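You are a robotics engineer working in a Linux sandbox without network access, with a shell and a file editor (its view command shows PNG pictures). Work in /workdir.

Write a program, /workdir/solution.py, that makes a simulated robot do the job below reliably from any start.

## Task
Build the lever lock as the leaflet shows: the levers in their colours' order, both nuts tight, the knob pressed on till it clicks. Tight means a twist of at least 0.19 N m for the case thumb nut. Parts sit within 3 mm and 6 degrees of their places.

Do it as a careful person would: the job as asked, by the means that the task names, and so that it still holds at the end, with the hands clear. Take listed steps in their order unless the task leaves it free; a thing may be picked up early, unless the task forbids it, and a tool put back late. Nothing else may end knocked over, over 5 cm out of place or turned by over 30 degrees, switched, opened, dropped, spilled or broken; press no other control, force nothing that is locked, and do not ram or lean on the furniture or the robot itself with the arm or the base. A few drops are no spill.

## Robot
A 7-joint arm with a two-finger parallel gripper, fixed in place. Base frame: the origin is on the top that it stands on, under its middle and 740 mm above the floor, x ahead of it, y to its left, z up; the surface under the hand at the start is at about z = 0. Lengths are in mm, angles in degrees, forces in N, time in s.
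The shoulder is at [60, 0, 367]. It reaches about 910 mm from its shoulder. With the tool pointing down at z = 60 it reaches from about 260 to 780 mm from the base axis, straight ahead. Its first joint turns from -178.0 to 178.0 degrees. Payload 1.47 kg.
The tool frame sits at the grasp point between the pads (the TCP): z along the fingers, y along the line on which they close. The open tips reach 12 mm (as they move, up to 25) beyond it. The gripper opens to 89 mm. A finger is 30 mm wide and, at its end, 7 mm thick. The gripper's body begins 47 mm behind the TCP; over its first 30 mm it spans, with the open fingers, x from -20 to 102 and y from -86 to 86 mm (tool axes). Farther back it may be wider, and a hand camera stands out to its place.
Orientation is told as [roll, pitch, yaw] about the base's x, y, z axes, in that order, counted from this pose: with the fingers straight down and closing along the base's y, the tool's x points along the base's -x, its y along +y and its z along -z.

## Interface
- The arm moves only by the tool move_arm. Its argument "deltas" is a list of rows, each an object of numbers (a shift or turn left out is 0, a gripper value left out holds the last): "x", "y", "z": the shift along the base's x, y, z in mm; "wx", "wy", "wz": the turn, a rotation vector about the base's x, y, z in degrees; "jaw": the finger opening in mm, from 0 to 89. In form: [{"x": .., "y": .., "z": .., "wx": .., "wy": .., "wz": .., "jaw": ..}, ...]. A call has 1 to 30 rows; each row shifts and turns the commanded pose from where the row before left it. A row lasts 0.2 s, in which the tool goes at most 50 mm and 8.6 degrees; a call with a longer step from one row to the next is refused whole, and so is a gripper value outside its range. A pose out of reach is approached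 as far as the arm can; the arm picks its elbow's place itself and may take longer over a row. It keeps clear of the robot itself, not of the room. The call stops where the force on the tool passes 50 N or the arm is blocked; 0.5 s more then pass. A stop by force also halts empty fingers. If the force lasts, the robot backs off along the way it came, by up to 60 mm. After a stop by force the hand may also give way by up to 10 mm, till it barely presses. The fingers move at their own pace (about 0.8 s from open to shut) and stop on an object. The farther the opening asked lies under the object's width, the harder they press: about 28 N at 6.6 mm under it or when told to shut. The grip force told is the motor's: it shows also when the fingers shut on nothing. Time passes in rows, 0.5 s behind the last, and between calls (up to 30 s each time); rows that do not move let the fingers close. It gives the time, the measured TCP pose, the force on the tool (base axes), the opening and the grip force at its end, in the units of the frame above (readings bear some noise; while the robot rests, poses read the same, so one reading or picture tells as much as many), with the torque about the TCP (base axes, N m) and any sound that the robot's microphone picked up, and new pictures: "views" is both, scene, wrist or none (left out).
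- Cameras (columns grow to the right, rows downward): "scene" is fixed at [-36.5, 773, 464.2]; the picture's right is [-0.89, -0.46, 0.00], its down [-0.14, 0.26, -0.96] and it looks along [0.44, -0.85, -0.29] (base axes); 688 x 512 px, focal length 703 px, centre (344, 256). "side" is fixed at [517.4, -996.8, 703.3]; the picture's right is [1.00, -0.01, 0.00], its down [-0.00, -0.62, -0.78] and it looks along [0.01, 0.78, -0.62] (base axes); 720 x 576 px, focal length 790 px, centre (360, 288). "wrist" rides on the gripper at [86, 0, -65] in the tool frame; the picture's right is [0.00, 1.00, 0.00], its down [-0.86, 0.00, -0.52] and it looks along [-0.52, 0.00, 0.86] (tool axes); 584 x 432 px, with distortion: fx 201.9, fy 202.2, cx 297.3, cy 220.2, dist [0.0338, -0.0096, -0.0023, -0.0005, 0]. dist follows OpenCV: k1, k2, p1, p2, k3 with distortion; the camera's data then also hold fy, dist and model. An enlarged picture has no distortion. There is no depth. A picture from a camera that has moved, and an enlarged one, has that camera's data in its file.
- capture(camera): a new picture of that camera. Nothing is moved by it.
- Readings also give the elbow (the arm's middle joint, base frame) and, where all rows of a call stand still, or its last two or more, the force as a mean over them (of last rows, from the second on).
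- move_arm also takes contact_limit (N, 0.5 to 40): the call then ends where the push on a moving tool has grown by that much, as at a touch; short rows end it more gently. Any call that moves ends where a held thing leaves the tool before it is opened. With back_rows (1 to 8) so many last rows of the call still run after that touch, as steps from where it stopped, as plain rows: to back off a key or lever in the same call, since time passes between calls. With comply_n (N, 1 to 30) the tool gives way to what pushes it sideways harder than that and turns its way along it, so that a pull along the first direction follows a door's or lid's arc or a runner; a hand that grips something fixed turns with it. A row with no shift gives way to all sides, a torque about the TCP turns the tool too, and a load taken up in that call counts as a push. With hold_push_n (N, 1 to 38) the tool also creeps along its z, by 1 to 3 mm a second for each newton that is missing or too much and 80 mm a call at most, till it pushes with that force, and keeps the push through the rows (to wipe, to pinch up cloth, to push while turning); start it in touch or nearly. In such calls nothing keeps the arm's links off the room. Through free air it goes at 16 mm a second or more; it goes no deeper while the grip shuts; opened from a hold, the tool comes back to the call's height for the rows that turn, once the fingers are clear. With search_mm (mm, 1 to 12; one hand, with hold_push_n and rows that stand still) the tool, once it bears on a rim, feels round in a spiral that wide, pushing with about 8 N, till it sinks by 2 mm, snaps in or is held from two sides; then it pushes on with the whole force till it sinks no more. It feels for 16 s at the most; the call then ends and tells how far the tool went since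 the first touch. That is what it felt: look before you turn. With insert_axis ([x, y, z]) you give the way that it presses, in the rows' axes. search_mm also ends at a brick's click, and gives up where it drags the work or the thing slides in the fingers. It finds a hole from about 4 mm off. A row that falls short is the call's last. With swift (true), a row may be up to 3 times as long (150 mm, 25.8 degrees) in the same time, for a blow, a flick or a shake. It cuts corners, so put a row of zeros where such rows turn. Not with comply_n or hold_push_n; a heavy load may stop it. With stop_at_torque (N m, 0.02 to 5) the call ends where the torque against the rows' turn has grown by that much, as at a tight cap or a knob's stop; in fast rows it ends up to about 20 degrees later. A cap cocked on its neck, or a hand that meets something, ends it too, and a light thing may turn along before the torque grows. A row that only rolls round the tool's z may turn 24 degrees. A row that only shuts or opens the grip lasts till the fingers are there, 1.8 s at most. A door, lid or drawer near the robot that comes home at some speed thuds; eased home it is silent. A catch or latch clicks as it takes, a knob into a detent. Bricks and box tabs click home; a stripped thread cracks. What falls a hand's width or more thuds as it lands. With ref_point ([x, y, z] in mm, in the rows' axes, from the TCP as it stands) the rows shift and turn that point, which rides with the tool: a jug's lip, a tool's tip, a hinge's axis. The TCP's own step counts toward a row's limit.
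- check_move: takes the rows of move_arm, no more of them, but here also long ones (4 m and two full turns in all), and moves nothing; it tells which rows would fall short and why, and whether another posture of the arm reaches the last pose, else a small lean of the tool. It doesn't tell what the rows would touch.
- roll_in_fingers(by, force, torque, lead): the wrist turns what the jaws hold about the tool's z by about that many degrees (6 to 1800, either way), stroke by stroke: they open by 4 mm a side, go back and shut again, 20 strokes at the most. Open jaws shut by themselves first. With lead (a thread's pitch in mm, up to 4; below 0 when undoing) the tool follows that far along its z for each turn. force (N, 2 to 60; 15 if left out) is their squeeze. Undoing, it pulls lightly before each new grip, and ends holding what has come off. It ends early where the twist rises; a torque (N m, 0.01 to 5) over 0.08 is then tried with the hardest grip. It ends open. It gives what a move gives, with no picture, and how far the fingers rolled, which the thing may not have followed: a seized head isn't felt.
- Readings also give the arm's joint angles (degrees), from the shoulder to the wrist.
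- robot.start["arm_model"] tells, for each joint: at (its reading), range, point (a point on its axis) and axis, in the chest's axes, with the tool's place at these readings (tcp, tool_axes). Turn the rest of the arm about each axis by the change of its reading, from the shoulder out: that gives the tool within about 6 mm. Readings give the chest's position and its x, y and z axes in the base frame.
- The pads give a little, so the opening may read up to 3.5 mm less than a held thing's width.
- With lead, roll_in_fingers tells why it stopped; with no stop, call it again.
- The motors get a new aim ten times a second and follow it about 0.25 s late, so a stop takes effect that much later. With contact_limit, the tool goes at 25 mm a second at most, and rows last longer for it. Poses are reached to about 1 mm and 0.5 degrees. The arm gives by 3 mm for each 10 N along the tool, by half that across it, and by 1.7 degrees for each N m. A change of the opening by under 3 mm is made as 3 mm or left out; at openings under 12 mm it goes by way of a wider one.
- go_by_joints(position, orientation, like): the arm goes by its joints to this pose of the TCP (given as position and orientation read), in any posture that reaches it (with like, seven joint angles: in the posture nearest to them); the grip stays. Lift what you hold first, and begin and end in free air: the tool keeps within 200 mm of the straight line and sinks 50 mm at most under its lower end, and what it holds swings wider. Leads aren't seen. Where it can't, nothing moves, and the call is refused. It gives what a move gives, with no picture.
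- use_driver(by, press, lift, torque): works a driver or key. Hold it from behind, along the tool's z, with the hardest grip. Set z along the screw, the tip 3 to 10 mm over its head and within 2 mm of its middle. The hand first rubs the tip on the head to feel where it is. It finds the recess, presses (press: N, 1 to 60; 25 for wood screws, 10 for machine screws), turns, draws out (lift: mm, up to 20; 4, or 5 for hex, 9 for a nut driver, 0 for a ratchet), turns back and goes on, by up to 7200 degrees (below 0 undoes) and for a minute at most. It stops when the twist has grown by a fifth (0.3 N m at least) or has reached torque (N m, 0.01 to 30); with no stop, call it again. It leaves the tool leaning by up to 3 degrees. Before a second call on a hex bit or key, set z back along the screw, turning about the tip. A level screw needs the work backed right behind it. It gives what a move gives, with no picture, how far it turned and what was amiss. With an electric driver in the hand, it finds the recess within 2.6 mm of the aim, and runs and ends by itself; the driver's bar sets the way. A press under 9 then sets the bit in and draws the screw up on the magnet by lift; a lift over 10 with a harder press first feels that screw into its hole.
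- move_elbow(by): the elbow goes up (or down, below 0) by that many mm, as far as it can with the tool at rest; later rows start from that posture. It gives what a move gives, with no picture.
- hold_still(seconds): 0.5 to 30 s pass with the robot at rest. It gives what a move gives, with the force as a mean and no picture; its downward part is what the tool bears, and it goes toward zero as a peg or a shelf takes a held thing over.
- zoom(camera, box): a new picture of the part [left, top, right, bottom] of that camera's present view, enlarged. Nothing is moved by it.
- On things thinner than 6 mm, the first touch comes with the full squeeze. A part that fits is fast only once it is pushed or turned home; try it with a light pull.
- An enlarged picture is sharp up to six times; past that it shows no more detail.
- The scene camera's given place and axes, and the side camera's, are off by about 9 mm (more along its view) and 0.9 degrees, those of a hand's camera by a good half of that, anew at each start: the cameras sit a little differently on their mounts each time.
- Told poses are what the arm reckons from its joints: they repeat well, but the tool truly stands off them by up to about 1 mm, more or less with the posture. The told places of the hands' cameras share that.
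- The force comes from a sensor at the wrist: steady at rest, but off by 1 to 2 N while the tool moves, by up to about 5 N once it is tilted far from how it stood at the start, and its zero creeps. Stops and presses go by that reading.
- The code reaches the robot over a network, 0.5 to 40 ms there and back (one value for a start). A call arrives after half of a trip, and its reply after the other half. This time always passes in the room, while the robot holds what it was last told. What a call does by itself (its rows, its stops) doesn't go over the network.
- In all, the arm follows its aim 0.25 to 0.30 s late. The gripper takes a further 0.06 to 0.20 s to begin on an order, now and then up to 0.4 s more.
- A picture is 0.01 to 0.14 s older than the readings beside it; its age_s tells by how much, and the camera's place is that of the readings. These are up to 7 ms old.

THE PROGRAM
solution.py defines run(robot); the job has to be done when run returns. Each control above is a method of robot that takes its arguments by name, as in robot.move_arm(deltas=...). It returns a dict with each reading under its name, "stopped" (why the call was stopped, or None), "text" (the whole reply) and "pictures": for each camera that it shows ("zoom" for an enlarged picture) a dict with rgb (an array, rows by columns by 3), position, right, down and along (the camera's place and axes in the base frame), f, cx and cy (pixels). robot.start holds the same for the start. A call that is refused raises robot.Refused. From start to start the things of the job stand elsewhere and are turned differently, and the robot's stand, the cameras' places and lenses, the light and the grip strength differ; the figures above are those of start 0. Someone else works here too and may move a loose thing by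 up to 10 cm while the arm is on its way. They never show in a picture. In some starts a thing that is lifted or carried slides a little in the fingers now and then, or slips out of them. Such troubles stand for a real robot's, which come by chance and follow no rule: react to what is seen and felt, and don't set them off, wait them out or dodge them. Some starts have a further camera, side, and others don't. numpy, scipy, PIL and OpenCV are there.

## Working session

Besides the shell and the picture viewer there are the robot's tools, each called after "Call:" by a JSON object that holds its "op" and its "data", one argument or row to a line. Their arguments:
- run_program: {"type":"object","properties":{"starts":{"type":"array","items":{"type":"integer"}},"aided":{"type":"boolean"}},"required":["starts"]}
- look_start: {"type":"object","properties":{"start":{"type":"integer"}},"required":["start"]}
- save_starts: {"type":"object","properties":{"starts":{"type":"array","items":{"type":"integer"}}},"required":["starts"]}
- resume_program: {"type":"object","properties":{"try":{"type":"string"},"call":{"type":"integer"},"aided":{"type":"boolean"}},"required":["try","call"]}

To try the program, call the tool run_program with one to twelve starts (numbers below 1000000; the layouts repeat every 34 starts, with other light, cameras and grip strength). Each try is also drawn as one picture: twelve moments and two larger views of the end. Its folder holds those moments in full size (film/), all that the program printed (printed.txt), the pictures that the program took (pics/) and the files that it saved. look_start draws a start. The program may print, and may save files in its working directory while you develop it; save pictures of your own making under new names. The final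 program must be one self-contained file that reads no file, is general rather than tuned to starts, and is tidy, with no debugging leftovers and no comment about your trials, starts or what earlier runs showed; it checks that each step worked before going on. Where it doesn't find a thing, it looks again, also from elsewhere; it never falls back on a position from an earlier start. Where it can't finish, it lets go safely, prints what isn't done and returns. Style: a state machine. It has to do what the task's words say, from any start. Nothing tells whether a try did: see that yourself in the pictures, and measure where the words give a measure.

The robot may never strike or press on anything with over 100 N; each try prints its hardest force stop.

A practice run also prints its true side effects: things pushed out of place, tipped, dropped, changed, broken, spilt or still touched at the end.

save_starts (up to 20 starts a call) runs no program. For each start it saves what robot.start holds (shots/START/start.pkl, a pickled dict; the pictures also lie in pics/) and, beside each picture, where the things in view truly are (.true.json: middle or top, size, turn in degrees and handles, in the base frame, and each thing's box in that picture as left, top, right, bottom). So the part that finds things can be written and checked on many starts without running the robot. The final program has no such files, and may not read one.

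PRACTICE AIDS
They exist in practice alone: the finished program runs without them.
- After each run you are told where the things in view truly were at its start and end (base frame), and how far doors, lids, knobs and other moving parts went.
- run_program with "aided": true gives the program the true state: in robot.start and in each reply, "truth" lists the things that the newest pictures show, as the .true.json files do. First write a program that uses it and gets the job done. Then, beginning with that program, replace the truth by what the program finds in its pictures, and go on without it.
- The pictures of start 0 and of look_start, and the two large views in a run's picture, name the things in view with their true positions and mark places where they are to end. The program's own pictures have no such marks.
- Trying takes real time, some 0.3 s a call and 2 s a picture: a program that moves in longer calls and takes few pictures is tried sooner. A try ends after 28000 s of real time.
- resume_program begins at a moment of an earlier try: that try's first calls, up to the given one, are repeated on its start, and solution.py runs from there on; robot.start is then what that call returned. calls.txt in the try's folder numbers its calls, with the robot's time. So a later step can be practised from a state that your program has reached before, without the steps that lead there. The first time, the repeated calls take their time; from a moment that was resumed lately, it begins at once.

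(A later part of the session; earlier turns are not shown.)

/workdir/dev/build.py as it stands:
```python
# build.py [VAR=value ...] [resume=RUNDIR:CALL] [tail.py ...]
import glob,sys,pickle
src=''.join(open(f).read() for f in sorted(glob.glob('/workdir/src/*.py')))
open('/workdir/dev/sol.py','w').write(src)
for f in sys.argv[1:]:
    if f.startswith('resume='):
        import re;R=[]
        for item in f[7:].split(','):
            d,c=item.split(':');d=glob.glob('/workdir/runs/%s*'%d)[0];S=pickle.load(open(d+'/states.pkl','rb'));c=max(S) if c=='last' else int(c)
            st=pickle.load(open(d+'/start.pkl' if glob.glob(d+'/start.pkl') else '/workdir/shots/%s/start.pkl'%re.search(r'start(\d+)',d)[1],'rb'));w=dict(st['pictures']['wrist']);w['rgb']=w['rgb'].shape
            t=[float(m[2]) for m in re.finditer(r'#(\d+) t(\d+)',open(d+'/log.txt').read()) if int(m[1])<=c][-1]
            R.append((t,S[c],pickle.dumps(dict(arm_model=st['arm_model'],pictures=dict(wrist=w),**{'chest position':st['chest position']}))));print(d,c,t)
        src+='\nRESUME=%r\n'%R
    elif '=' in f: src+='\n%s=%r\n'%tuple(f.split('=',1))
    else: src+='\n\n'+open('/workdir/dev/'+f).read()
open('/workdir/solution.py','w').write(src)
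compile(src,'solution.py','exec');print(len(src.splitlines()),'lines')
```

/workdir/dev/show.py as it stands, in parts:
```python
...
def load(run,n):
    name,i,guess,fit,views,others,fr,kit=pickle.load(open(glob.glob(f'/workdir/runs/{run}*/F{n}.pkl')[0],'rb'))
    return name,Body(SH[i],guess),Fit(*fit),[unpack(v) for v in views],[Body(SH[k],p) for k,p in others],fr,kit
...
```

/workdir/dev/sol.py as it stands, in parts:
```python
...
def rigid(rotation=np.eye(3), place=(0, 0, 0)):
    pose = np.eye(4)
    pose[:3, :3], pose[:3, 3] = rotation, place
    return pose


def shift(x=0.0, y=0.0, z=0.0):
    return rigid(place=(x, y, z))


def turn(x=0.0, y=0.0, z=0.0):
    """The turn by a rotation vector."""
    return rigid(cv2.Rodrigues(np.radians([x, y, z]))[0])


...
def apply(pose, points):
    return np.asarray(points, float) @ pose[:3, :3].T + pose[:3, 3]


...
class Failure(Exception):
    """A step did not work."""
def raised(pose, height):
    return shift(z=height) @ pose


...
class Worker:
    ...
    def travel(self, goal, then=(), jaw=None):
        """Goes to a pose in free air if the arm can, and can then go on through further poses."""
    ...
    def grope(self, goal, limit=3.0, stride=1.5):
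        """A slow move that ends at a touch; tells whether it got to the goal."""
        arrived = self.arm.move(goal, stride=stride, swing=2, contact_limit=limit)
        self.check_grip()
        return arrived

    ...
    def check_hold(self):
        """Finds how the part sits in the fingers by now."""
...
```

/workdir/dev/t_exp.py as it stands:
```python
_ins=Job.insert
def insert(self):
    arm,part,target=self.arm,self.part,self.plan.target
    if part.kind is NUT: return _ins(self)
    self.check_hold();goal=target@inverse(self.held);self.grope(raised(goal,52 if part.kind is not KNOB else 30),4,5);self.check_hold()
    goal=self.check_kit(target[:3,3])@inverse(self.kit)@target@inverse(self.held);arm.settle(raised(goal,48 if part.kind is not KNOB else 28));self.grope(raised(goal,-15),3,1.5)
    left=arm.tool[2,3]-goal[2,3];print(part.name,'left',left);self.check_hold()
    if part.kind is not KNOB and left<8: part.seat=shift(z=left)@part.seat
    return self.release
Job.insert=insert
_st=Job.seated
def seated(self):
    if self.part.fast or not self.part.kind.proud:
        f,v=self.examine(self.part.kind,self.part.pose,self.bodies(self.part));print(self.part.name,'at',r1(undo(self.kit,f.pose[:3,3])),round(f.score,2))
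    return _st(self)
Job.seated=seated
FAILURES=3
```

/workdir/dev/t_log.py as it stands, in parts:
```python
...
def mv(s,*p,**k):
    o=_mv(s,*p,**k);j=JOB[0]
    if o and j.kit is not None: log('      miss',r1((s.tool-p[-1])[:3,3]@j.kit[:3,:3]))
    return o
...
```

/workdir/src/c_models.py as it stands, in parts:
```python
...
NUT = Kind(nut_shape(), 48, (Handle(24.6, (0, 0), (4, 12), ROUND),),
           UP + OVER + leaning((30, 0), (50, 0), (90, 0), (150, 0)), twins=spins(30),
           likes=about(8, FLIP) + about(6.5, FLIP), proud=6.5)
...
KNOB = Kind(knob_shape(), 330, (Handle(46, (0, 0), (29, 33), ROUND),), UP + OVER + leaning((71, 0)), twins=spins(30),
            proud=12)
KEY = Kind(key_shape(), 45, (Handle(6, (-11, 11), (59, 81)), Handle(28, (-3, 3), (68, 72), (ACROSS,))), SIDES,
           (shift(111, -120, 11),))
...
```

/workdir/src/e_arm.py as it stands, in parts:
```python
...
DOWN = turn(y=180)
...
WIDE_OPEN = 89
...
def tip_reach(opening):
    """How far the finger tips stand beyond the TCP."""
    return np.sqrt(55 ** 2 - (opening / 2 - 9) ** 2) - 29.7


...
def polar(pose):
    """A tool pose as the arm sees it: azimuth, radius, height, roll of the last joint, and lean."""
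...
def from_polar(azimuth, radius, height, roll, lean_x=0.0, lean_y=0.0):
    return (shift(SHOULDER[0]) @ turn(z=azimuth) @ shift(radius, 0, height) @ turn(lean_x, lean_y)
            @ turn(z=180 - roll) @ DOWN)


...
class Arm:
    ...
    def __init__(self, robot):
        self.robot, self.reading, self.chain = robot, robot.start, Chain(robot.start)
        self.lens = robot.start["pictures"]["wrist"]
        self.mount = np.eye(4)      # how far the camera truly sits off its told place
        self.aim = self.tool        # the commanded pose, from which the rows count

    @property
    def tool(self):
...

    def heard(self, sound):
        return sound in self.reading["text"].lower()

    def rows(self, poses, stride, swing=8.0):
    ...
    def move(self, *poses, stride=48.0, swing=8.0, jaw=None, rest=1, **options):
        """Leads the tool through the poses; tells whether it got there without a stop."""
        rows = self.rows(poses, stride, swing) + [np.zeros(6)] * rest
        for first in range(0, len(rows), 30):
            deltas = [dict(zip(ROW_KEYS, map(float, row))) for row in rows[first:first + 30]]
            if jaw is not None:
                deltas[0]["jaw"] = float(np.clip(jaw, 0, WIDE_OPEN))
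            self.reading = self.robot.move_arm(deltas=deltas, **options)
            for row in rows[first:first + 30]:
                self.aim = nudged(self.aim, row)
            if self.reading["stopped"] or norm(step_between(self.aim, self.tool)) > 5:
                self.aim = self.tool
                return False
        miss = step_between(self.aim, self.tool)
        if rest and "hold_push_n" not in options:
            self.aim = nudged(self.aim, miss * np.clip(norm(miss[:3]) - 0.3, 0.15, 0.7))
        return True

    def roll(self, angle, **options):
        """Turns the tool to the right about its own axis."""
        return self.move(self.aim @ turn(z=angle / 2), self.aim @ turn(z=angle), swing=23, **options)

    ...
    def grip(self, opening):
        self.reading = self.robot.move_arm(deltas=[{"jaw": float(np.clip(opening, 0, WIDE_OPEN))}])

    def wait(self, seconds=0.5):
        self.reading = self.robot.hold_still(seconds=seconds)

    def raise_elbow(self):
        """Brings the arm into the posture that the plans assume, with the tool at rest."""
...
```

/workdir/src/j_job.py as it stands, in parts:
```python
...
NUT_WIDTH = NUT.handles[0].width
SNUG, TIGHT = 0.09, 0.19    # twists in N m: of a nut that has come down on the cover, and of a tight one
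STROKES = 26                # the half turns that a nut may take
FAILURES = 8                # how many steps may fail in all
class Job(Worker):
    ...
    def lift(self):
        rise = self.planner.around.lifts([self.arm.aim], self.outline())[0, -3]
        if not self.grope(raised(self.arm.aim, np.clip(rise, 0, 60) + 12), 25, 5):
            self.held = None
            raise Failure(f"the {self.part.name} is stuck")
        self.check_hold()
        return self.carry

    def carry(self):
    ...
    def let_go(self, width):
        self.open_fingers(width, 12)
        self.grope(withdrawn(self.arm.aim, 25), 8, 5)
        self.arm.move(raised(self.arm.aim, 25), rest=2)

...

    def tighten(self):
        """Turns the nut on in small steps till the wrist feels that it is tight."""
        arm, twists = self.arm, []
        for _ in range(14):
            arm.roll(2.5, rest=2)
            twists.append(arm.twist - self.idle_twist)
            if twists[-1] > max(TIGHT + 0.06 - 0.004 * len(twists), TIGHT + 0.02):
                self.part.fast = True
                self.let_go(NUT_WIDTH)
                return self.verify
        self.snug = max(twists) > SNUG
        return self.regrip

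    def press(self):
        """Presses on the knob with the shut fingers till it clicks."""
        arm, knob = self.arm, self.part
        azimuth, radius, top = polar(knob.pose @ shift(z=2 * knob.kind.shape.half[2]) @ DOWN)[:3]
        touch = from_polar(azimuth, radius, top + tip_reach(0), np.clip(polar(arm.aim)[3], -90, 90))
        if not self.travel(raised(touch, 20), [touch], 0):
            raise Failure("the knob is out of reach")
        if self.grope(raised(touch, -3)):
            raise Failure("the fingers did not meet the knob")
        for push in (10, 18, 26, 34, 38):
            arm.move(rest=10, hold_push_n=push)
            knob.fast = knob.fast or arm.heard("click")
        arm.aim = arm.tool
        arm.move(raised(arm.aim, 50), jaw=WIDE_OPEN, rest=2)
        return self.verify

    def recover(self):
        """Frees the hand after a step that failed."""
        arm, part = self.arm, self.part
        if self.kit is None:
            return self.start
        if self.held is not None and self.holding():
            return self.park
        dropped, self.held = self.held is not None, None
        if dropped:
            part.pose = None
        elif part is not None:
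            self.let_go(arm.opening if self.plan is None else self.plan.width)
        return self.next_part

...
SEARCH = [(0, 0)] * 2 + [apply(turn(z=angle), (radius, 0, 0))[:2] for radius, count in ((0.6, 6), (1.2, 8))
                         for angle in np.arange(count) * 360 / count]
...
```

```bash
cd /workdir && dev/L 016 | tail -22; grep -E '^== (tighten|start_thr|verify)' runs/016*/log.txt; dev/L 016 400 720 150 | awk '/== tighten/{f=1} /== verify/{f=0} f' | grep '^#' | cut -c1-100 | head -24;  awk '/== insert spindle/{f=1} /== next_part/{f=0} /== insert knob/{f=1} f' runs/016*/log.txt | grep -E '#|SOUND' | cut -c5-150
```

```text
  kit [-0.34 0.51 0.01] 
  F10 seat second nut 0.60 seen 83 [-0.2 0.3 0.2 -0.1 -0.2 -0.0] at [-58.2 -29.7 72.7] tilt 0.2
  F11 second nut 0.59 seen 179 [-0.1 -0.1 0.0 0.9 -0.1 -60.0] at [-58.3 -29.9 72.7] tilt 0.8
  F12 spindle 0.67 seen 153 [0.2 0.2 0.2 0.3 -0.1 51.9] at [45.9 -119.8 41.1] tilt 0.3
  plan seat cost 0.8 w11/22 tip [0.0 0.0 33.7] pick r539 roll 9 lean 0,0  end r527 roll -9 lean 0,0 tilt 0
  F13 hand spindle 0.42 seen 91 [-0.1 -0.5 0.1 0.6 -0.1 0.2] at [45.5 -118.8 71.7] tilt 0.9
  F14 hand spindle 0.42 seen 91 [-0.2 0.0 0.1 0.1 -0.6 -0.4] at [-42.4 33.7 104.9] tilt 0.8
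  F15 hand spindle 0.39 seen 92 [-0.2 0.1 -0.0 -0.1 0.0 -0.2] at [-41.7 33.5 115.0] tilt 0.4
  kit [-0.3 -0.06 0.17] 
  F16 hand spindle 0.41 seen 90 [-0.0 -0.1 0.1 0.3 -0.0 -0.2] at [-42.8 33.8 93.8] tilt 0.5
  F17 seat spindle 0.71 seen 73 [-0.8 0.4 0.1 -0.0 -0.1 1.0] at [-42.8 34.4 62.6] tilt 0.1
  F18 spindle 0.65 seen 144 [0.0 0.3 -0.0 0.1 0.0 -1.9] at [-42.8 34.6 62.5] tilt 0.1
  F19 knob 0.61 seen 199 [0.2 -0.3 -0.1 -0.1 -0.0 111.5] at [258.0 -42.2 33.2] tilt 0.0
  plan seat cost 2.3 w46/57 tip [3.0 5.2 14.0] pick r763 roll 8 lean -3,-19  end r525 roll 35 lean -11,-16 tilt 0
  F20 hand knob 0.57 seen 120 [0.2 0.1 -0.1 -0.0 -0.1 -0.1] at [258.3 -41.9 46.3] tilt 0.2
  F21 hand knob 0.61 seen 119 [-0.0 -0.0 -0.1 0.2 -0.1 0.3] at [-41.8 33.8 123.8] tilt 0.4
  F22 hand knob 0.62 seen 120 [0.0 -0.1 -0.0 0.1 0.0 0.2] at [-41.7 33.8 120.0] tilt 0.1
  kit [-0.39 -0.14 -0.04] 
  F23 hand knob 0.66 seen 121 [-0.1 -0.0 -0.0 -0.1 -0.1 -0.1] at [-41.8 33.7 91.8] tilt 0.2
  F24 seat knob 0.73 seen 102 [-0.0 -0.6 2.0 -0.5 0.1 0.0] at [-42.0 33.4 92.0] tilt 0.5
Traceback (most recent call last):
IndexError: tuple index out of range
== start_thread first nut call 418 real 34
== tighten first nut call 496 real 296
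== verify first nut call 509 real 347
== start_thread second nut call 542 real 389
== tighten second nut call 620 real 639
== verify second nut call 629 real 674
== verify spindle call 663 real 711
== verify knob call 696 real 755
#497 t685 n4 d[0.0 0.0 0.0] -> [52.4 4.8 95.5] F[0.2 0.0 0.1] M[0.01 0.06 0.22] w24.8 
#498 t686 n4 d[0.0 0.0 0.0] -> [52.3 4.8 95.5] F[0.4 0.4 -0.5] M[0.06 -0.08 0.1] w24.8 
#499 t688 n4 d[0.0 0.0 0.0] -> [52.2 4.8 95.5] F[0.3 0.5 -0.2] M[0.02 -0.05 0.11] w24.8 
#500 t689 n4 d[0.0 0.0 0.0] -> [52.2 4.8 95.5] F[0.4 0.4 0.3] M[-0.05 0.04 0.16] w24.8 
#501 t690 n4 d[0.0 0.0 0.0] -> [52.2 4.8 95.4] F[0.1 0.3 -0.4] M[0.04 -0.03 0.08] w24.8 
#502 t692 n4 d[0.0 0.0 0.0] -> [52.2 4.8 95.4] F[0.4 0.3 -0.2] M[0.05 -0.07 -0.02] w24.3 
#503 t693 n4 d[0.0 0.0 0.0] -> [52.0 4.8 95.4] F[0.7 0.5 -0.3] M[-0.05 0.07 0.0] w24.3 
#504 t694 n4 d[0.0 0.0 0.0] -> [52.0 4.8 95.4] F[-0.5 1.1 -0.4] M[-0.07 -0.02 0.07] w24.0 
#505 t696 n4 d[0.0 0.0 0.0] -> [52.0 4.8 95.4] F[0.5 0.3 0.0] M[-0.07 -0.07 0.16] w24.3 
#506 t697 n4 d[0.0 0.0 0.0] -> [51.9 4.8 95.4] F[0.5 -0.1 -0.1] M[-0.02 0.05 0.32] w24.3 
#507 t698 n1 d[0.0 0.0 0.0] -> [51.9 4.8 95.4] F[0.6 0.2 -0.2] M[-0.02 0.08 -0.01] w36.5 
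#508 t700 n7 d[-0.0 -0.0 25.0] c=8 -> [52.2 4.4 121.2] F[0.2 0.4 -0.4] M[-0.05 0.03 -0.01] w36.5 
#509 t701 n3 d[0.0 0.0 25.0] -> [52.4 4.3 145.3] F[0.7 0.8 -0.2] M[-0.1 0.1 0.0] w36.5 
#621 t876 n4 d[0.0 0.0 0.0] -> [-58.3 -30.0 95.9] F[-0.1 0.8 -0.2] M[-0.09 0.01 -0.07] w24.3 
#622 t877 n4 d[0.0 0.0 0.0] -> [-58.3 -30.0 95.9] F[0.2 0.1 -0.5] M[0.06 -0.04 0.16] w24.3 
#623 t878 n4 d[0.0 0.0 0.0] -> [-58.3 -30.0 95.9] F[0.4 0.2 -0.1] M[0.05 0.04 0.13] w24.0 
#624 t880 n4 d[0.0 0.0 0.0] -> [-58.4 -30.0 95.9] F[0.1 0.4 0.2] M[-0.04 0.02 0.09] w24.0 
#625 t881 n4 d[0.0 0.0 0.0] -> [-58.4 -30.0 95.9] F[-0.3 0.2 0.6] M[0.02 0.13 0.19] w24.0 
#626 t882 n4 d[0.0 0.0 0.0] -> [-58.4 -30.0 95.9] F[0.2 0.9 -0.1] M[-0.09 0.18 0.25] w24.3 
#627 t884 n1 d[0.0 0.0 0.0] -> [-58.1 -30.1 95.9] F[0.3 0.5 -0.4] M[-0.04 0.05 -0.01] w36.5 
#628 t886 n7 d[-0.0 -0.0 25.0] c=8 -> [-58.2 -30.4 121.3] F[0.0 0.7 -0.4] M[-0.09 0.0 -0.01] w36.5 
#629 t887 n3 d[0.0 0.0 25.0] -> [-57.8 -30.2 145.4] F[0.3 0.2 -0.4] M[-0.01 0.04 0.0] w36.5 
#655 t920 move_a n3 d[-0.1 0.0 9.8] contact=4 -> [-41.2 33.6 144.7] F[0.0 0.0 -0.6] M[0.01 -0.01 -0.01] w11.1 
#658 t921 move_a n3 d[-0.1 0.4 -4.0] -> [-41.9 33.6 139.8] F[0.2 0.2 -0.4] M[-0.02 0.02 0.0] w11.1 
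#659 t925 move_a n30 d[0.1 0.0 -44.9] contact=3 -> [-42.2 33.6 123.6] F[-0.2 0.9 -1.1] M[0.03 -0.01 0.0] w11.1 stopped in row 13: TOUCH; the comma
#661 t926 move_a n1 d[0.0 0.0 0.0] -> [-42.2 33.6 123.6] F[-0.3 0.3 -0.4] M[-0.03 -0.05 0.0] w22.7 
#662 t928 move_a n7 d[0.0 0.2 25.0] contact=8 -> [-42.2 33.6 148.9] F[0.0 0.4 -0.4] M[-0.05 0.01 -0.01] w22.7 
#663 t929 move_a n3 d[0.0 0.0 25.0] -> [-42.1 33.8 173.6] F[0.4 0.1 -0.4] M[-0.01 0.05 -0.01] w22.7 
#666 t931 move_a n6 d[-56.5 10.1 -13.6] -> [-88.8 0.8 160.2] F[0.6 0.3 -0.7] M[-0.04 0.09 0.0] w88.8 
#669 t936 move_a n17 d[-9.4 -56.4 -18.7] -> [-55.9 -45.5 142.0] F[-0.1 0.2 -0.3] M[0.02 -0.06 -0.01] w88.8 
#688 t961 move_a n2 d[0.0 0.1 -4.1] contact=4 -> [-44.2 33.6 133.6] F[-0.3 0.4 -1.8] M[-0.05 -0.07 0.0] w45.6 
#691 t962 move_a n2 d[-0.4 0.2 -2.0] -> [-45.0 33.5 131.2] F[-0.4 0.5 -1.5] M[-0.06 -0.07 -0.01] w45.6 
#692 t966 move_a n30 d[0.0 -0.0 -42.9] contact=3 -> [-44.2 33.5 105.4] F[-0.4 0.8 -0.1] M[0.0 -0.03 -0.02] w45.6 stopped in row 20: TOUCH; the com
#694 t968 move_a n1 d[0.0 0.0 0.0] -> [-45.3 33.3 105.3] F[-0.4 0.3 -0.1] M[-0.02 -0.07 0.0] w57.5 
#695 t970 move_a n6 d[0.2 0.2 25.0] contact=8 -> [-44.8 33.3 130.4] F[0.0 0.7 -0.5] M[-0.1 -0.02 -0.05] w57.5 
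#696 t971 move_a n3 d[0.0 0.0 25.0] -> [-44.5 33.3 155.0] F[-0.1 0.1 -0.5] M[-0.02 -0.04 -0.02] w57.5 
#699 t974 move_a n8 d[1.8 -1.7 3.2] -> [-42.2 33.6 158.3] F[0.3 0.3 0.0] M[-0.05 0.05 -0.01] w0.0 
#700 t977 move_a n17 d[0.0 -0.0 -23.0] contact=3.0 -> [-42.2 34.0 137.6] F[0.0 0.4 0.2] M[-0.04 0.0 -0.01] w0.0 stopped in row 17: TOUCH; the comm
#701 t980 move_a n10 d[0.0 0.0 0.0] hold_pu=10 -> [-41.0 34.4 137.2] F[-0.3 1.6 10.0] M[0.07 0.03 -0.01] w0.0 
```

```bash
cd /workdir && sed -i 's/if o and j.kit is not None: log/if o and p and j.kit is not None: log/' dev/t_log.py && sed -n '494,498p' runs/016_start7/calls.txt && grep -E '#49[4-7] ' runs/016_start7/log.txt | cut -c1-120 && cat > solution.py <<'E'
import numpy as np
def run(robot):
    def nut():
        o=robot.capture(camera='wrist');return [(t['yaw'],t['centre'][2]) for t in o['truth'] if 'nut' in t['name'] and t['centre'][2]>60] if isinstance(o['truth'],list) else str(o['truth'])[:300]
    print(nut())
    for i in range(24):
        o=robot.move_arm(deltas=[{'wz':-2.0},{},{}])
        T=[o['wrist_torque'][2]]+[robot.hold_still(seconds=.5)['wrist_torque'][2] for _ in range(3)]
        print(i,o['orientation'][2],o['width'],T,nut())
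    o=robot.move_arm(deltas=[{'jaw':32}]);print('open',o['wrist_torque'],nut())
    for tq in (.25,.4):
        o=robot.move_arm(deltas=[{'wz':8}]*3)
        o=robot.roll_in_fingers(by=20,force=60,torque=tq,lead=1.0);print(tq,o['orientation'],o['stopped'],o.get('strokes'),o.get('fingers rolled'),nut())
E
```

```text
494 681.1 s move_arm
495 682.5 s move_arm
496 683.6 s move_arm
497 684.9 s move_arm
498 686.3 s move_arm
    #494 t681 move_a n3 d[0.0 0.0 0.0] -> [52.0 4.5 106.0] F[0.6 0.3 -0.5] M[-0.03 0.09 0.0] w32.4 
    #495 t682 move_a n4 d[0.1 0.1 -10.1] contact=4 -> [52.4 4.8 95.4] F[0.8 0.6 -0.2] M[-0.07 0.11 0.0] w32.4 
    #496 t684 move_a n1 d[0.0 0.0 0.0] -> [52.4 4.8 95.5] F[0.5 0.6 0.4] M[-0.14 0.2 -0.09] w24.8 
    #497 t685 move_a n4 d[0.0 0.0 0.0] -> [52.4 4.8 95.5] F[0.2 0.0 0.1] M[0.01 0.06 0.22] w24.8 
```

Call:
{"op": "resume_program", "data": {
  "try": "016_start7",
  "call": 496,
  "aided": true
}}

```text
start 7: the program ran to its end; ended at 808 s after 129 calls; force stops 0; side effects: none; picture: runs/017_start7/film.png
truly, at the start (base frame, mm): dead bolt middle [423.0, -93.0, 31.0], turned 45.0 degrees; red lock lever middle [446.0, 74.0, 21.0], turned -45.0 degrees; yellow lock lever middle [364.0, -8.0, 21.0], turned -45.0 degrees; green lock lever middle [487.0, 115.0, 21.0], turned -45.0 degrees; blue lock lever middle [323.0, -49.0, 21.0], turned -45.0 degrees; white lock lever middle [405.0, 33.0, 21.0], turned -45.0 degrees; key curtain middle [673.0, -324.0, 23.0], turned -45.0 degrees; latch follower middle [717.0, -456.0, 25.0], turned 138.0 degrees; latch bolt middle [520.0, 12.0, 20.0], turned -168.0 degrees; bolt keep middle [646.0, -380.0, 27.0], turned 45.0 degrees; clear lock cover middle [804.0,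 -260.0, 27.0], turned -45.0 degrees; knob spindle middle [534.0, -258.0, 41.0], turned -45.0 degrees; bit key middle [580.0, -304.0, 53.0], turned -45.0 degrees; case thumb nut middle [526.0, -336.0, 7.0], turned -96.0 degrees; case thumb nut middle [398.0, -240.0, 7.0], turned -154.0 degrees; door knob middle [739.0, -353.0, 33.0], turned 53.0 degrees
truly, at the end (base frame, mm): dead bolt middle [589.0, -178.0, 46.0], turned -45.0 degrees; red lock lever middle [572.0, -161.0, 38.0], turned -46.0 degrees; yellow lock lever middle [573.0, -161.0, 41.0], turned -46.0 degrees; green lock lever middle [573.0, -161.0, 44.0], turned -46.0 degrees; blue lock lever middle [573.0, -162.0, 47.0], turned -45.0 degrees; white lock lever middle [573.0, -161.0, 50.0], turned -45.0 degrees; key curtain middle [599.0, -148.0, 45.0], turned -44.0 degrees; latch follower middle [574.0, -93.0, 47.0], turned -45.0 degrees; latch bolt middle [633.0, -140.0, 42.0], turned -45.0 degrees; bolt keep middle [651.0, -206.0, 45.0], turned -46.0 degrees; clear lock cover middle [586.0, -140.0, 69.0], turned -45.0 degrees; knob spindle middle [534.0, -258.0, 41.0], turned -45.0 degrees; bit key middle [580.0, -304.0, 53.0], turned -45.0 degrees; case thumb nut middle [526.0, -336.0, 7.0], turned -96.0 degrees; case thumb nut middle [626.0, -174.0, 72.0], turned 6.0 degrees; door knob middle [739.0, -353.0, 33.0], turned 53.0 degrees
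[(10.0, 72.0)]
0 -48.5 24.8 [0.16, -0.07, 0.16, -0.03] [(10.0, 72.0)]
1 -50.5 24.8 [0.22, 0.18, -0.04, -0.07] [(9.0, 72.0)]
2 -52.6 24.8 [0.14, 0.11, -0.1, 0.17] [(9.0, 72.0)]
3 -54.3 24.8 [0.09, -0.04, -0.12, -0.17] [(9.0, 72.0)]
4 -56.5 24.8 [-0.04, -0.01, -0.12, -0.23] [(9.0, 72.0)]
5 -58.8 24.8 [0.12, 0.11, -0.12, -0.23] [(9.0, 72.0)]
6 -60.6 24.3 [0.07, 0.02, 0.0, -0.16] [(10.0, 72.0)]
7 -62.5 24.3 [0.0, 0.06, 0.07, -0.15] [(10.0, 72.0)]
8 -64.4 24.3 [0.15, 0.05, -0.05, 0.11] [(10.0, 72.0)]
9 -66.3 24.0 [0.14, 0.14, 0.09, 0.07] [(9.0, 72.0)]
10 -68.2 24.3 [0.09, 0.25, -0.01, 0.15] [(9.0, 72.0)]
11 -70.4 24.3 [0.3, 0.29, 0.14, -0.01] [(8.0, 72.0)]
12 -72.2 24.3 [0.14, 0.04, 0.03, 0.17] [(7.0, 72.0)]
13 -74.2 24.8 [0.25, 0.23, 0.23, 0.04] [(7.0, 72.0)]
14 -76.1 24.8 [0.3, 0.06, 0.01, 0.15] [(6.0, 72.0)]
15 -78.1 24.8 [0.12, 0.18, 0.09, 0.11] [(6.0, 72.0)]
16 -80.2 24.8 [0.11, 0.08, 0.15, 0.18] [(6.0, 72.0)]
17 -82.3 24.8 [0.05, 0.03, -0.08, -0.12] [(6.0, 72.0)]
18 -84.4 24.8 [-0.03, 0.11, -0.1, 0.03] [(6.0, 72.0)]
19 -86.5 24.8 [0.08, 0.05, 0.04, 0.09] [(6.0, 72.0)]
20 -88.6 24.8 [-0.07, 0.12, 0.13, -0.13] [(6.0, 72.0)]
21 -90.4 24.8 [0.13, 0.14, 0.0, 0.08] [(6.0, 72.0)]
22 -92.6 24.8 [0.08, -0.12, -0.15, 0.07] [(6.0, 72.0)]
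23 -94.7 24.3 [0.03, -0.09, 0.04, -0.05] [(6.0, 72.0)]
open [-0.05, 0.02, 0.01] [(6.0, 73.0)]
0.25 [-0.1, -0.1, -74.4] the twist at the wrist rose to the torque asked for 2 1.0 [(6.0, 72.0)]
0.4 [-0.1, 0.0, -70.5] None 1 20.0 [(6.0, 72.0)]
```

```bash
cd /workdir && cat > solution.py <<'E'
import numpy as np
def run(robot):
    def nut():
        o=robot.capture(camera='wrist');return [int(t['yaw']) for t in o['truth'] if 'nut' in t['name'] and t['centre'][2]>60][0]
    def undo():
        robot.move_arm(deltas=[{'wz':5}]*10);print('undone',nut())
    robot.move_arm(deltas=[{'wz':-4}]*15);print('4deg rows 60',nut())
    robot.move_arm(deltas=[{'wz':-4}]*15);print('again',nut())
    undo();out=[]
    for i in range(50):
        o=robot.move_arm(deltas=[{'wz':-1.5}]);out.append('%d:%d/%.1f'%(nut(),100*o['wrist_torque'][2],o['width']-24))
    print(' '.join(out))
    undo()
    robot.move_arm(deltas=[{'wz':-22}]*4);print('fast',nut())
    undo();undo()
    robot.move_arm(deltas=[{'wz':-8}]*20);print('8deg rows',nut())
    o=robot.move_arm(deltas=[{'jaw':32}]);print('open',o['wrist_torque'],nut())
E
```

```text
(no output)
```

Call:
{"op": "resume_program", "data": {
  "try": "016_start7",
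  "call": 496,
  "aided": true
}}

```text
start 7: the program ran to its end; ended at 748 s after 118 calls; force stops 0; side effects: lever cover is still touched; picture: runs/018_start7/film.png
truly, at the start (base frame, mm): dead bolt middle [423.0, -93.0, 31.0], turned 45.0 degrees; red lock lever middle [446.0, 74.0, 21.0], turned -45.0 degrees; yellow lock lever middle [364.0, -8.0, 21.0], turned -45.0 degrees; green lock lever middle [487.0, 115.0, 21.0], turned -45.0 degrees; blue lock lever middle [323.0, -49.0, 21.0], turned -45.0 degrees; white lock lever middle [405.0, 33.0, 21.0], turned -45.0 degrees; key curtain middle [673.0, -324.0, 23.0], turned -45.0 degrees; latch follower middle [717.0, -456.0, 25.0], turned 138.0 degrees; latch bolt middle [520.0, 12.0, 20.0], turned -168.0 degrees; bolt keep middle [646.0, -380.0, 27.0], turned 45.0 degrees; clear lock cover middle [804.0, -260.0, 27.0], turned -45.0 degrees; knob spindle middle [534.0, -258.0, 41.0], turned -45.0 degrees; bit key middle [580.0, -304.0, 53.0], turned -45.0 degrees; case thumb nut middle [526.0, -336.0, 7.0], turned -96.0 degrees; case thumb nut middle [398.0, -240.0, 7.0], turned -154.0 degrees; door knob middle [739.0, -353.0, 33.0], turned 53.0 degrees
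truly, at the end (base frame, mm): dead bolt middle [589.0, -177.0, 46.0], turned -45.0 degrees; red lock lever middle [572.0, -161.0, 38.0], turned -46.0 degrees; yellow lock lever middle [573.0, -161.0, 41.0], turned -46.0 degrees; green lock lever middle [572.0, -161.0, 44.0], turned -46.0 degrees; blue lock lever middle [572.0, -161.0, 47.0], turned -45.0 degrees; white lock lever middle [573.0, -161.0, 50.0], turned -45.0 degrees; key curtain middle [599.0, -147.0, 45.0], turned -44.0 degrees; latch follower middle [574.0, -93.0, 47.0], turned -45.0 degrees; latch bolt middle [633.0, -140.0, 42.0], turned -45.0 degrees; bolt keep middle [651.0, -206.0, 45.0], turned -46.0 degrees; clear lock cover middle [586.0, -140.0, 69.0], turned -45.0 degrees; knob spindle middle [534.0, -258.0, 41.0], turned -45.0 degrees; bit key middle [580.0, -304.0, 53.0], turned -45.0 degrees; case thumb nut middle [526.0, -336.0, 7.0], turned -96.0 degrees; case thumb nut middle [626.0, -174.0, 73.0], turned 5.0 degrees; door knob middle [739.0, -353.0, 33.0], turned 53.0 degrees
4deg rows 60 5
again 5
undone 46
44:2/0.3 43:1/0.3 41:2/0.3 40:3/0.3 38:1/0.3 37:1/0.3 35:3/0.3 34:3/0.3 32:2/0.3 31:2/0.3 29:1/0.3 28:1/0.3 27:-1/0.3 25:5/0.3 24:9/0.3 22:8/0.3 21:6/0.3 20:7/0.3 19:12/0.3 18:17/0.3 17:14/0.0 16:16/0.0 14:22/0.0 13:23/0.0 12:25/0.0 11:19/0.3 10:28/0.3 9:28/0.3 8:27/0.3 7:34/0.3 6:35/0.3 5:32/0.3 5:33/0.8 5:25/0.8 5:24/0.8 5:25/0.8 5:23/0.8 5:17/0.8 5:21/0.8 4:18/0.8 4:19/0.8 4:15/0.8 4:16/0.8 4:12/0.8 4:12/0.8 4:10/0.3 4:2/0.3 4:12/0.3 4:13/0.0 4:23/0.0
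undone 50
fast 3
undone 42
undone 92
8deg rows 5
open [-0.04, -0.02, -0.04] 5
```

```bash
cd /workdir && dev/E <<'E'
cut('src/j_job.py','    def tighten(self)','    def press(self)','''    def tighten(self):
        """Turns the nut as hard as the grip allows, then feels in small steps whether that is tight."""
        arm, twists = self.arm, []
        arm.roll(35, swing=4, rest=0)
        for _ in range(25):
            arm.roll(2, rest=0)
            twists.append(arm.twist - self.idle_twist)
            if twists[-1] > TIGHT + max(0.08 - 0.004 * len(twists), 0.02):
                self.part.fast = True
                self.let_go(NUT_WIDTH)
                return self.verify
        self.snug = max(twists) > SNUG
        return self.regrip

''')
sub('src/e_arm.py','''    def roll(self, angle, **options):''','''    def roll(self, angle, swing=23.0, **options):''',
'''        return self.move(self.aim @ turn(z=angle / 2), self.aim @ turn(z=angle), swing=23, **options)''',
'''        legs = np.linspace(0, angle, 2 + int(abs(angle) / 100))[1:]
        return self.move(*(self.aim @ turn(z=leg) for leg in legs), swing=swing, **options)''')
sub('dev/t_exp.py','if part.kind is NUT: return','if part.kind is not KEY: return','if self.part.fast or not self.part.kind.proud:','if self.part.kind in(KEY,KNOB):')
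E
python3 -c "
import pickle;print(list(pickle.load(open('runs/016_start7/states.pkl','rb'))))"
```

```text
[393, 517, 637, 670]
```

```bash
cd /workdir && python3 dev/build.py resume=016_start7:637 t_log.py t_exp.py
```

```text
/workdir/runs/016_start7 637 898.0
2040 lines
```

Call:
{"op": "resume_program", "data": {
  "try": "016_start7",
  "call": 637,
  "aided": true
}}

```text
start 7: the program ran to its end; ended at 1518 s after 483 calls; force stops 0; side effects: none; picture: runs/019_start7/film.png
truly, at the start (base frame, mm): dead bolt middle [423.0, -93.0, 31.0], turned 45.0 degrees; red lock lever middle [446.0, 74.0, 21.0], turned -45.0 degrees; yellow lock lever middle [364.0, -8.0, 21.0], turned -45.0 degrees; green lock lever middle [487.0, 115.0, 21.0], turned -45.0 degrees; blue lock lever middle [323.0, -49.0, 21.0], turned -45.0 degrees; white lock lever middle [405.0, 33.0, 21.0], turned -45.0 degrees; key curtain middle [673.0, -324.0, 23.0], turned -45.0 degrees; latch follower middle [717.0, -456.0, 25.0], turned 138.0 degrees; latch bolt middle [520.0, 12.0, 20.0], turned -168.0 degrees; bolt keep middle [646.0, -380.0, 27.0], turned 45.0 degrees; clear lock cover middle [804.0, -260.0, 27.0], turned -45.0 degrees; knob spindle middle [534.0, -258.0, 41.0], turned -45.0 degrees; bit key middle [580.0, -304.0, 53.0], turned -45.0 degrees; case thumb nut middle [526.0, -336.0, 7.0], turned -96.0 degrees; case thumb nut middle [398.0, -240.0, 7.0], turned -154.0 degrees; door knob middle [739.0, -353.0, 33.0], turned 53.0 degrees
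truly, at the end (base frame, mm): dead bolt middle [591.0, -179.0, 46.0], turned -45.0 degrees; red lock lever middle [574.0, -163.0, 38.0], turned -46.0 degrees; yellow lock lever middle [574.0, -163.0, 41.0], turned -46.0 degrees; green lock lever middle [574.0, -163.0, 44.0], turned -46.0 degrees; blue lock lever middle [574.0, -163.0, 47.0], turned -45.0 degrees; white lock lever middle [574.0, -163.0, 50.0], turned -46.0 degrees; key curtain middle [601.0, -149.0, 45.0], turned -44.0 degrees; latch follower middle [576.0, -94.0, 47.0], turned -46.0 degrees; latch bolt middle [634.0, -142.0, 42.0], turned -45.0 degrees; bolt keep middle [652.0, -208.0, 45.0], turned -46.0 degrees; clear lock cover middle [588.0, -142.0, 68.0], turned -45.0 degrees; knob spindle middle [582.0, -88.0, 62.0], turned -48.0 degrees; bit key middle [580.0, -305.0, 53.0], turned -45.0 degrees; case thumb nut middle [525.0, -122.0, 72.0], turned 167.0 degrees; case thumb nut middle [628.0, -176.0, 72.0], turned 8.0 degrees; door knob middle [582.0, -88.0, 90.0], turned 36.0 degrees
knob at [-41.7 33.8 69.5] 0.74
knob at [-41.4 35.3 68.6] 0.73
knob at [-41.3 34.0 68.5] 0.75
knob at [-41.5 33.9 68.0] 0.69
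knob at [-41.4 34.4 68.3] 0.72
knob at [-40.8 34.1 68.6] 0.73
knob at [-41.4 34.0 67.9] 0.73
knob at [-40.9 34.7 68.1] 0.72
knob at [-40.9 35.1 68.1] 0.64
Not done: knob, key
```

```bash
cd /workdir && dev/S 019; grep -n SOUND runs/019*/log.txt | head; awk '/== insert spindle/{f=1} /== next_part/{f=0} /== insert knob/{f=1} f' runs/019*/log.txt | grep -E '#|SOUND|^  F|kit' | cut -c3-150 | head -64
```

```text
019_start7 real 1103 knob:epikkkkkkepiepiepiepiiiiiiiiiiiikepikepiikepiii
99:      SOUND heard: snap
F2 fit_in_hand spindle score 0.64 seen 81 moved [-0.1 0.1 0.1 -0.1 -0.1 -0.5] at [-41.7 34.2 104.5] tilt 0.4
  #656 t922 move_a n3 d[-0.1 0.1 -7.4] contact=4 -> [-42.5 33.6 126.3] F[0.2 0.5 -0.8] M[-0.05 0.03 0.0] w11.1 
F3 fit_in_hand spindle score 0.61 seen 92 moved [0.0 -0.1 -0.1 -0.1 0.3 0.3] at [-42.3 33.9 97.0] tilt 0.4
kit moved [-0.19 0.15 0.15] 
  #659 t924 move_a n2 d[0.1 0.1 0.1] -> [-42.2 33.9 126.4] F[-0.3 0.3 -0.5] M[-0.03 -0.05 0.0] w11.1 
  #660 t929 move_a n25 d[0.0 0.0 -35.3] contact=2.5 -> [-42.0 34.5 92.1] F[0.3 0.2 0.4] M[-0.05 0.05 0.01] w11.1 stopped in row 25: TOUCH; the comma
  #661 t930 move_a n1 d[0.0 0.0 0.0] -> [-42.0 34.5 92.1] F[0.3 0.1 0.3] M[0.0 0.05 -0.01] w22.7 
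  #662 t932 move_a n7 d[0.0 0.0 25.0] contact=8 -> [-42.1 34.1 117.4] F[0.4 0.5 -0.4] M[-0.07 0.07 -0.01] w22.7 
  #663 t933 move_a n3 d[0.0 0.0 25.0] -> [-42.5 34.6 142.3] F[0.0 0.5 -0.4] M[-0.06 0.01 -0.01] w22.7 
F4 fit_in_seat spindle score 0.73 seen 69 moved [-0.3 0.6 0.1 0.0 0.0 -0.4] at [-42.3 34.6 62.6] tilt 0.0
F7 fit_in_hand knob score 0.61 seen 113 moved [-0.0 -0.3 -0.1 -0.1 -0.1 -0.1] at [-41.5 34.2 124.0] tilt 0.4
  #682 t959 move_a n3 d[-0.3 -0.1 -7.5] contact=4 -> [-44.5 33.5 130.8] F[-0.3 0.0 -1.8] M[0.01 -0.06 0.0] w45.1 
F8 fit_in_hand knob score 0.60 seen 112 moved [0.2 0.1 0.1 0.1 -0.1 0.2] at [-42.5 33.7 116.7] tilt 0.4
kit moved [-0.33 -0.14 0.01] 
  #685 t960 move_a n2 d[-0.2 0.3 -0.0] -> [-44.6 33.3 130.4] F[0.0 0.3 -1.4] M[-0.02 0.0 -0.02] w45.1 
  #686 t965 move_a n20 d[0.1 0.0 -27.5] contact=2.5 -> [-43.6 33.7 105.8] F[-0.6 0.4 0.0] M[-0.01 -0.06 -0.01] w45.1 stopped in row 20: TOUCH; the c
  #687 t966 move_a n1 d[0.0 0.0 0.0] -> [-43.5 33.8 105.8] F[-0.2 0.3 -0.2] M[-0.04 -0.04 -0.02] w58.1 
  #688 t968 move_a n7 d[0.0 0.0 25.0] contact=8 -> [-44.1 33.5 130.9] F[-0.1 0.5 -0.5] M[-0.06 -0.04 -0.03] w58.1 
  #689 t969 move_a n3 d[0.0 0.0 25.0] -> [-43.4 33.7 156.0] F[-0.1 0.0 -0.2] M[0.0 -0.03 -0.02] w58.1 
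F9 fit_in_seat knob score 0.74 seen 99 moved [0.7 -0.2 2.3 -0.8 -1.1 -0.0] at [-41.3 33.8 92.3] tilt 1.3
  #692 t972 move_a n7 d[-31.1 13.7 12.6] -> [-75.8 21.7 168.2] F[-0.2 0.7 -0.3] M[-0.08 -0.06 -0.04] w88.8 
  #695 t977 move_a n24 d[30.6 -29.0 7.1] -> [-33.1 22.8 175.9] F[0.3 0.1 -0.2] M[-0.01 0.05 -0.01] w88.8 
F10 best_fit knob score 0.74 seen 214 moved [-0.4 0.1 -0.8 0.5 1.2 -0.0] at [-41.7 33.9 91.5] tilt 0.3
  #698 t980 move_a n5 d[2.1 14.0 -16.8] -> [-41.4 34.3 159.1] F[0.2 0.4 -0.2] M[-0.05 0.03 -0.01] w0.0 
  #699 t984 move_a n17 d[-0.1 0.0 -23.1] contact=3.0 -> [-41.5 34.5 137.5] F[0.3 0.3 0.9] M[-0.03 0.05 0.0] w0.0 stopped in row 17: TOUCH; the comma
  #700 t986 move_a n10 d[0.0 0.0 0.0] hold_pu=10 -> [-39.7 36.4 137.1] F[-0.7 1.2 10.1] M[0.09 0.03 -0.02] w0.0 
  #701 t989 move_a n10 d[0.0 0.0 0.0] hold_pu=18 -> [-38.5 37.6 136.9] F[-2.2 2.7 17.6] M[0.17 0.11 -0.01] w0.0 
  #702 t992 move_a n10 d[0.0 0.0 0.0] hold_pu=26 -> [-38.3 38.9 135.5] F[-3.0 4.5 26.2] M[0.26 0.19 -0.04] w0.0  heard:snap
    SOUND heard: snap
  #703 t994 move_a n10 d[0.0 0.0 0.0] hold_pu=34 -> [-37.4 39.4 135.4] F[-3.9 5.0 32.9] M[0.35 0.21 -0.03] w0.0 
  #704 t996 move_a n10 d[0.0 0.0 0.0] hold_pu=38 -> [-36.5 39.3 135.5] F[-6.6 5.6 39.0] M[0.42 0.26 -0.03] w0.0 
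  #705 t998 move_a n4 d[0.0 0.0 50.0] -> [-41.5 34.5 163.7] F[0.1 0.0 -0.1] M[0.01 0.02 0.0] w88.8 
F11 fit_in_seat knob score 0.74 seen 141 moved [0.7 0.7 0.3 -0.5 -0.2 0.0] at [-41.3 34.7 90.3] tilt 0.6
  #708 t1000 move_a n8 d[17.5 -61.0 20.3] -> [14.0 3.9 184.0] F[0.3 0.1 -0.1] M[-0.02 0.05 0.0] w88.8 
  #711 t1004 move_a n15 d[-112.7 35.7 -38.7] -> [-91.1 -50.8 145.3] F[-0.4 0.1 -0.3] M[0.02 -0.11 0.0] w88.8 
F12 best_fit knob score 0.73 seen 226 moved [-0.1 0.3 0.3 1.4 0.2 0.0] at [-41.4 35.0 90.6] tilt 0.8
  #714 t1008 move_a n10 d[95.6 25.4 11.5] -> [-41.2 34.7 157.0] F[-0.2 0.3 -0.2] M[-0.04 -0.03 0.0] w0.0 
  #715 t1012 move_a n17 d[0.0 0.0 -23.0] contact=3.0 -> [-41.4 35.2 136.2] F[-0.3 0.1 0.9] M[0.01 -0.04 -0.02] w0.0 stopped in row 17: TOUCH; the co
  #716 t1014 move_a n10 d[0.0 0.0 0.0] hold_pu=10 -> [-39.7 36.8 136.0] F[-1.1 1.3 8.9] M[0.05 -0.04 -0.02] w0.0 
  #717 t1017 move_a n10 d[0.0 0.0 0.0] hold_pu=18 -> [-38.7 37.9 135.6] F[-1.9 2.4 16.9] M[0.12 -0.01 -0.02] w0.0 
  #718 t1019 move_a n10 d[0.0 0.0 0.0] hold_pu=26 -> [-37.5 38.4 135.5] F[-3.8 2.5 26.2] M[0.16 0.12 -0.02] w0.0 
  #719 t1022 move_a n10 d[0.0 0.0 0.0] hold_pu=34 -> [-36.2 38.5 135.3] F[-7.1 3.4 33.5] M[0.19 0.17 -0.02] w0.0 
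  #720 t1024 move_a n10 d[0.0 0.0 0.0] hold_pu=38 -> [-35.8 38.7 135.3] F[-8.5 4.2 37.9] M[0.19 0.19 -0.03] w0.0 
  #721 t1026 move_a n4 d[0.0 0.0 50.0] -> [-41.1 35.2 164.2] F[0.1 0.4 0.0] M[-0.06 0.01 -0.01] w88.8 
F13 fit_in_seat knob score 0.73 seen 140 moved [0.7 -0.0 0.2 -0.3 0.2 -0.0] at [-41.3 34.0 90.2] tilt 0.4
  #724 t1028 move_a n7 d[-75.5 -29.3 6.2] -> [-74.2 -39.0 169.8] F[-0.4 0.1 0.0] M[0.01 -0.08 -0.01] w88.8 
  #727 t1031 move_a n10 d[86.5 16.8 2.8] -> [-24.5 34.2 173.1] F[0.5 0.6 0.2] M[-0.1 0.06 0.02] w88.8 
F14 best_fit knob score 0.75 seen 255 moved [0.0 0.2 0.3 -0.2 -0.1 0.0] at [-41.3 34.2 90.5] tilt 0.5
  #730 t1034 move_a n7 d[-11.8 11.8 -16.2] -> [-40.6 34.4 157.3] F[0.1 -0.2 0.2] M[0.03 0.02 0.0] w0.0 
  #731 t1038 move_a n17 d[-0.4 0.2 -23.4] contact=3.0 -> [-40.8 34.0 136.4] F[0.2 0.6 0.9] M[-0.04 0.04 -0.01] w0.0 stopped in row 17: TOUCH; the co
  #732 t1040 move_a n10 d[0.0 0.0 0.0] hold_pu=10 -> [-39.0 36.3 136.1] F[0.4 1.0 9.6] M[0.12 -0.01 -0.02] w0.0 
  #733 t1043 move_a n10 d[0.0 0.0 0.0] hold_pu=18 -> [-37.8 37.1 135.4] F[-1.5 2.2 17.9] M[0.13 0.02 -0.02] w0.0 
  #734 t1045 move_a n10 d[0.0 0.0 0.0] hold_pu=26 -> [-36.3 37.7 135.4] F[-3.3 2.8 25.7] M[0.12 0.12 0.0] w0.0 
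  #735 t1048 move_a n10 d[0.0 0.0 0.0] hold_pu=34 -> [-35.4 37.5 135.2] F[-5.9 3.4 33.1] M[0.12 0.32 0.0] w0.0 
  #736 t1050 move_a n10 d[0.0 0.0 0.0] hold_pu=38 -> [-35.1 37.5 135.1] F[-7.1 4.0 38.5] M[0.08 0.37 0.0] w0.0 
  #737 t1052 move_a n4 d[0.0 0.0 50.0] -> [-41.1 34.0 163.4] F[0.3 0.5 -0.1] M[-0.07 0.04 -0.01] w88.8 
F15 fit_in_seat knob score 0.74 seen 136 moved [1.0 0.0 0.3 -0.3 0.2 0.0] at [-41.0 34.0 90.3] tilt 0.4
  #740 t1054 move_a n7 d[-36.0 -3.8 3.1] -> [-63.7 6.5 166.3] F[0.1 0.4 -0.1] M[-0.03 -0.01 -0.03] w88.8 
  #743 t1060 move_a n24 d[38.1 17.1 7.2] -> [-49.6 45.2 173.5] F[0.3 0.5 0.0] M[-0.06 0.03 0.0] w88.8 
F16 best_fit knob score 0.69 seen 217 moved [-0.4 0.0 -0.3 0.0 0.1 -0.0] at [-41.4 34.1 90.0] tilt 0.5
  #746 t1062 move_a n5 d[-1.9 -13.6 -16.7] -> [-40.7 34.3 156.7] F[-0.1 0.7 -0.4] M[-0.1 -0.02 -0.01] w0.0 
  #747 t1066 move_a n17 d[-0.0 0.0 -23.0] contact=3.0 -> [-40.5 33.9 136.5] F[-0.1 0.1 0.9] M[-0.01 0.0 -0.01] w0.0 stopped in row 17: TOUCH; the co
  #748 t1069 move_a n10 d[0.0 0.0 0.0] hold_pu=10 -> [-38.9 35.4 136.1] F[0.0 1.8 10.7] M[0.07 0.07 0.0] w0.0 
  #749 t1071 move_a n10 d[0.0 0.0 0.0] hold_pu=18 -> [-37.8 36.3 135.8] F[0.1 3.2 18.8] M[0.13 0.11 -0.01] w0.0 
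```

```bash
cd /workdir && dev/E <<'E'
cut('src/j_job.py','    def press(self)','    def recover(self)','''    def press(self):
        """Presses on the knob with the shut fingers, harder and harder, till it clicks."""
        arm, knob = self.arm, self.part
        top = rigid(place=apply(knob.pose, 2 * knob.kind.shape.middle)) @ DOWN
        azimuth, radius, height = polar(top)[:3]
        touch = from_polar(azimuth, radius, height + tip_reach(0), np.clip(polar(arm.aim)[3], -90, 90))
        if not self.travel(raised(touch, 20), [touch], 0):
            raise Failure("the knob is out of reach")
        if self.grope(raised(touch, -4)):
            raise Failure("the fingers did not meet the knob")
        for push in PUSHES:
            drift = (touch - arm.tool)[:2, 3]
            arm.move(shift(*drift) @ arm.aim, stride=1, rest=8, hold_push_n=push)
            if arm.clicked:
                break
        arm.move(raised(arm.aim, 50), stride=8, rest=2)
        arm.aim = arm.tool
        knob.fast = arm.clicked
        return self.verify if knob.fast else self.next_part

''')
sub('src/j_job.py','STROKES = 26 ','''PUSHES = (8, 14, 20, 26, 32, 38, 38)    # in N, on the knob
STROKES = 26 ''','''        self.check_hold()
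        for aside in SEARCH:''','''        self.check_hold()
        arm.clicked = False
        for aside in SEARCH:''')
sub('src/c_models.py','proud=12)','proud=2)')
sub('src/e_arm.py','''    def heard(self, sound):
        return sound in self.reading["text"].lower()
''','''    def order(self, rows, **options):
        self.reading = self.robot.move_arm(deltas=rows, **options)
        self.clicked |= any(sound in str(self.reading.get("heard")) for sound in ("snap", "click"))
''','''            self.reading = self.robot.move_arm(deltas=deltas, **options)
''','''            self.order(deltas, **options)
''','''self.reading = self.robot.move_arm(deltas=[{"jaw": float(np.clip(opening, 0, WIDE_OPEN))}])''','''self.order([{"jaw": float(np.clip(opening, 0, WIDE_OPEN))}])''',
'''        self.aim = self.tool        # the commanded pose, from which the rows count
''','''        self.aim = self.tool        # the commanded pose, from which the rows count
        self.clicked = False        # whether a click has been heard
''','''    def wait(self, seconds=0.5):
        self.reading = self.robot.hold_still(seconds=seconds)

''','')
E
python3 -c "
import pickle;print(list(pickle.load(open('runs/019_start7/states.pkl','rb')))[:3])"; python3 dev/build.py resume=016_start7:670 t_log.py t_exp.py
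```

```text
[638, 664, 786]
/workdir/runs/016_start7 670 936.0
2045 lines
```

Call:
{"op": "resume_program", "data": {
  "try": "016_start7",
  "call": 670,
  "aided": true
}}

```text
start 7: the program ran to its end; ended at 1046 s after 84 calls; force stops 0; side effects: none; picture: runs/020_start7/film.png
truly, at the start (base frame, mm): dead bolt middle [423.0, -93.0, 31.0], turned 45.0 degrees; red lock lever middle [446.0, 74.0, 21.0], turned -45.0 degrees; yellow lock lever middle [364.0, -8.0, 21.0], turned -45.0 degrees; green lock lever middle [487.0, 115.0, 21.0], turned -45.0 degrees; blue lock lever middle [323.0, -49.0, 21.0], turned -45.0 degrees; white lock lever middle [405.0, 33.0, 21.0], turned -45.0 degrees; key curtain middle [673.0, -324.0, 23.0], turned -45.0 degrees; latch follower middle [717.0, -456.0, 25.0], turned 138.0 degrees; latch bolt middle [520.0, 12.0, 20.0], turned -168.0 degrees; bolt keep middle [646.0, -380.0, 27.0], turned 45.0 degrees; clear lock cover middle [804.0, -260.0, 27.0], turned -45.0 degrees; knob spindle middle [534.0, -258.0, 41.0], turned -45.0 degrees; bit key middle [580.0, -304.0, 53.0], turned -45.0 degrees; case thumb nut middle [526.0, -336.0, 7.0], turned -96.0 degrees; case thumb nut middle [398.0, -240.0, 7.0], turned -154.0 degrees; door knob middle [739.0, -353.0, 33.0], turned 53.0 degrees
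truly, at the end (base frame, mm): dead bolt middle [589.0, -178.0, 46.0], turned -45.0 degrees; red lock lever middle [572.0, -161.0, 38.0], turned -46.0 degrees; yellow lock lever middle [573.0, -161.0, 41.0], turned -46.0 degrees; green lock lever middle [572.0, -161.0, 44.0], turned -46.0 degrees; blue lock lever middle [572.0, -161.0, 47.0], turned -45.0 degrees; white lock lever middle [573.0, -161.0, 50.0], turned -45.0 degrees; key curtain middle [599.0, -147.0, 45.0], turned -44.0 degrees; latch follower middle [575.0, -93.0, 47.0], turned -45.0 degrees; latch bolt middle [633.0, -140.0, 42.0], turned -45.0 degrees; bolt keep middle [651.0, -206.0, 45.0], turned -46.0 degrees; clear lock cover middle [586.0, -140.0, 68.0], turned -45.0 degrees; knob spindle middle [581.0, -87.0, 63.0], turned -45.0 degrees; bit key middle [599.0, -148.0, 75.0], turned -44.0 degrees; case thumb nut middle [524.0, -121.0, 72.0], turned 167.0 degrees; case thumb nut middle [626.0, -174.0, 72.0], turned 8.0 degrees; door knob middle [580.0, -86.0, 90.0], turned 36.0 degrees
knob at [-41.7 34.0 69.6] 0.75
knob at [-42.4 34.2 68.5] 0.76
key left 41.999064204904386
key at [13.9 4.1 33.2] 0.64
The lock is built.
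```

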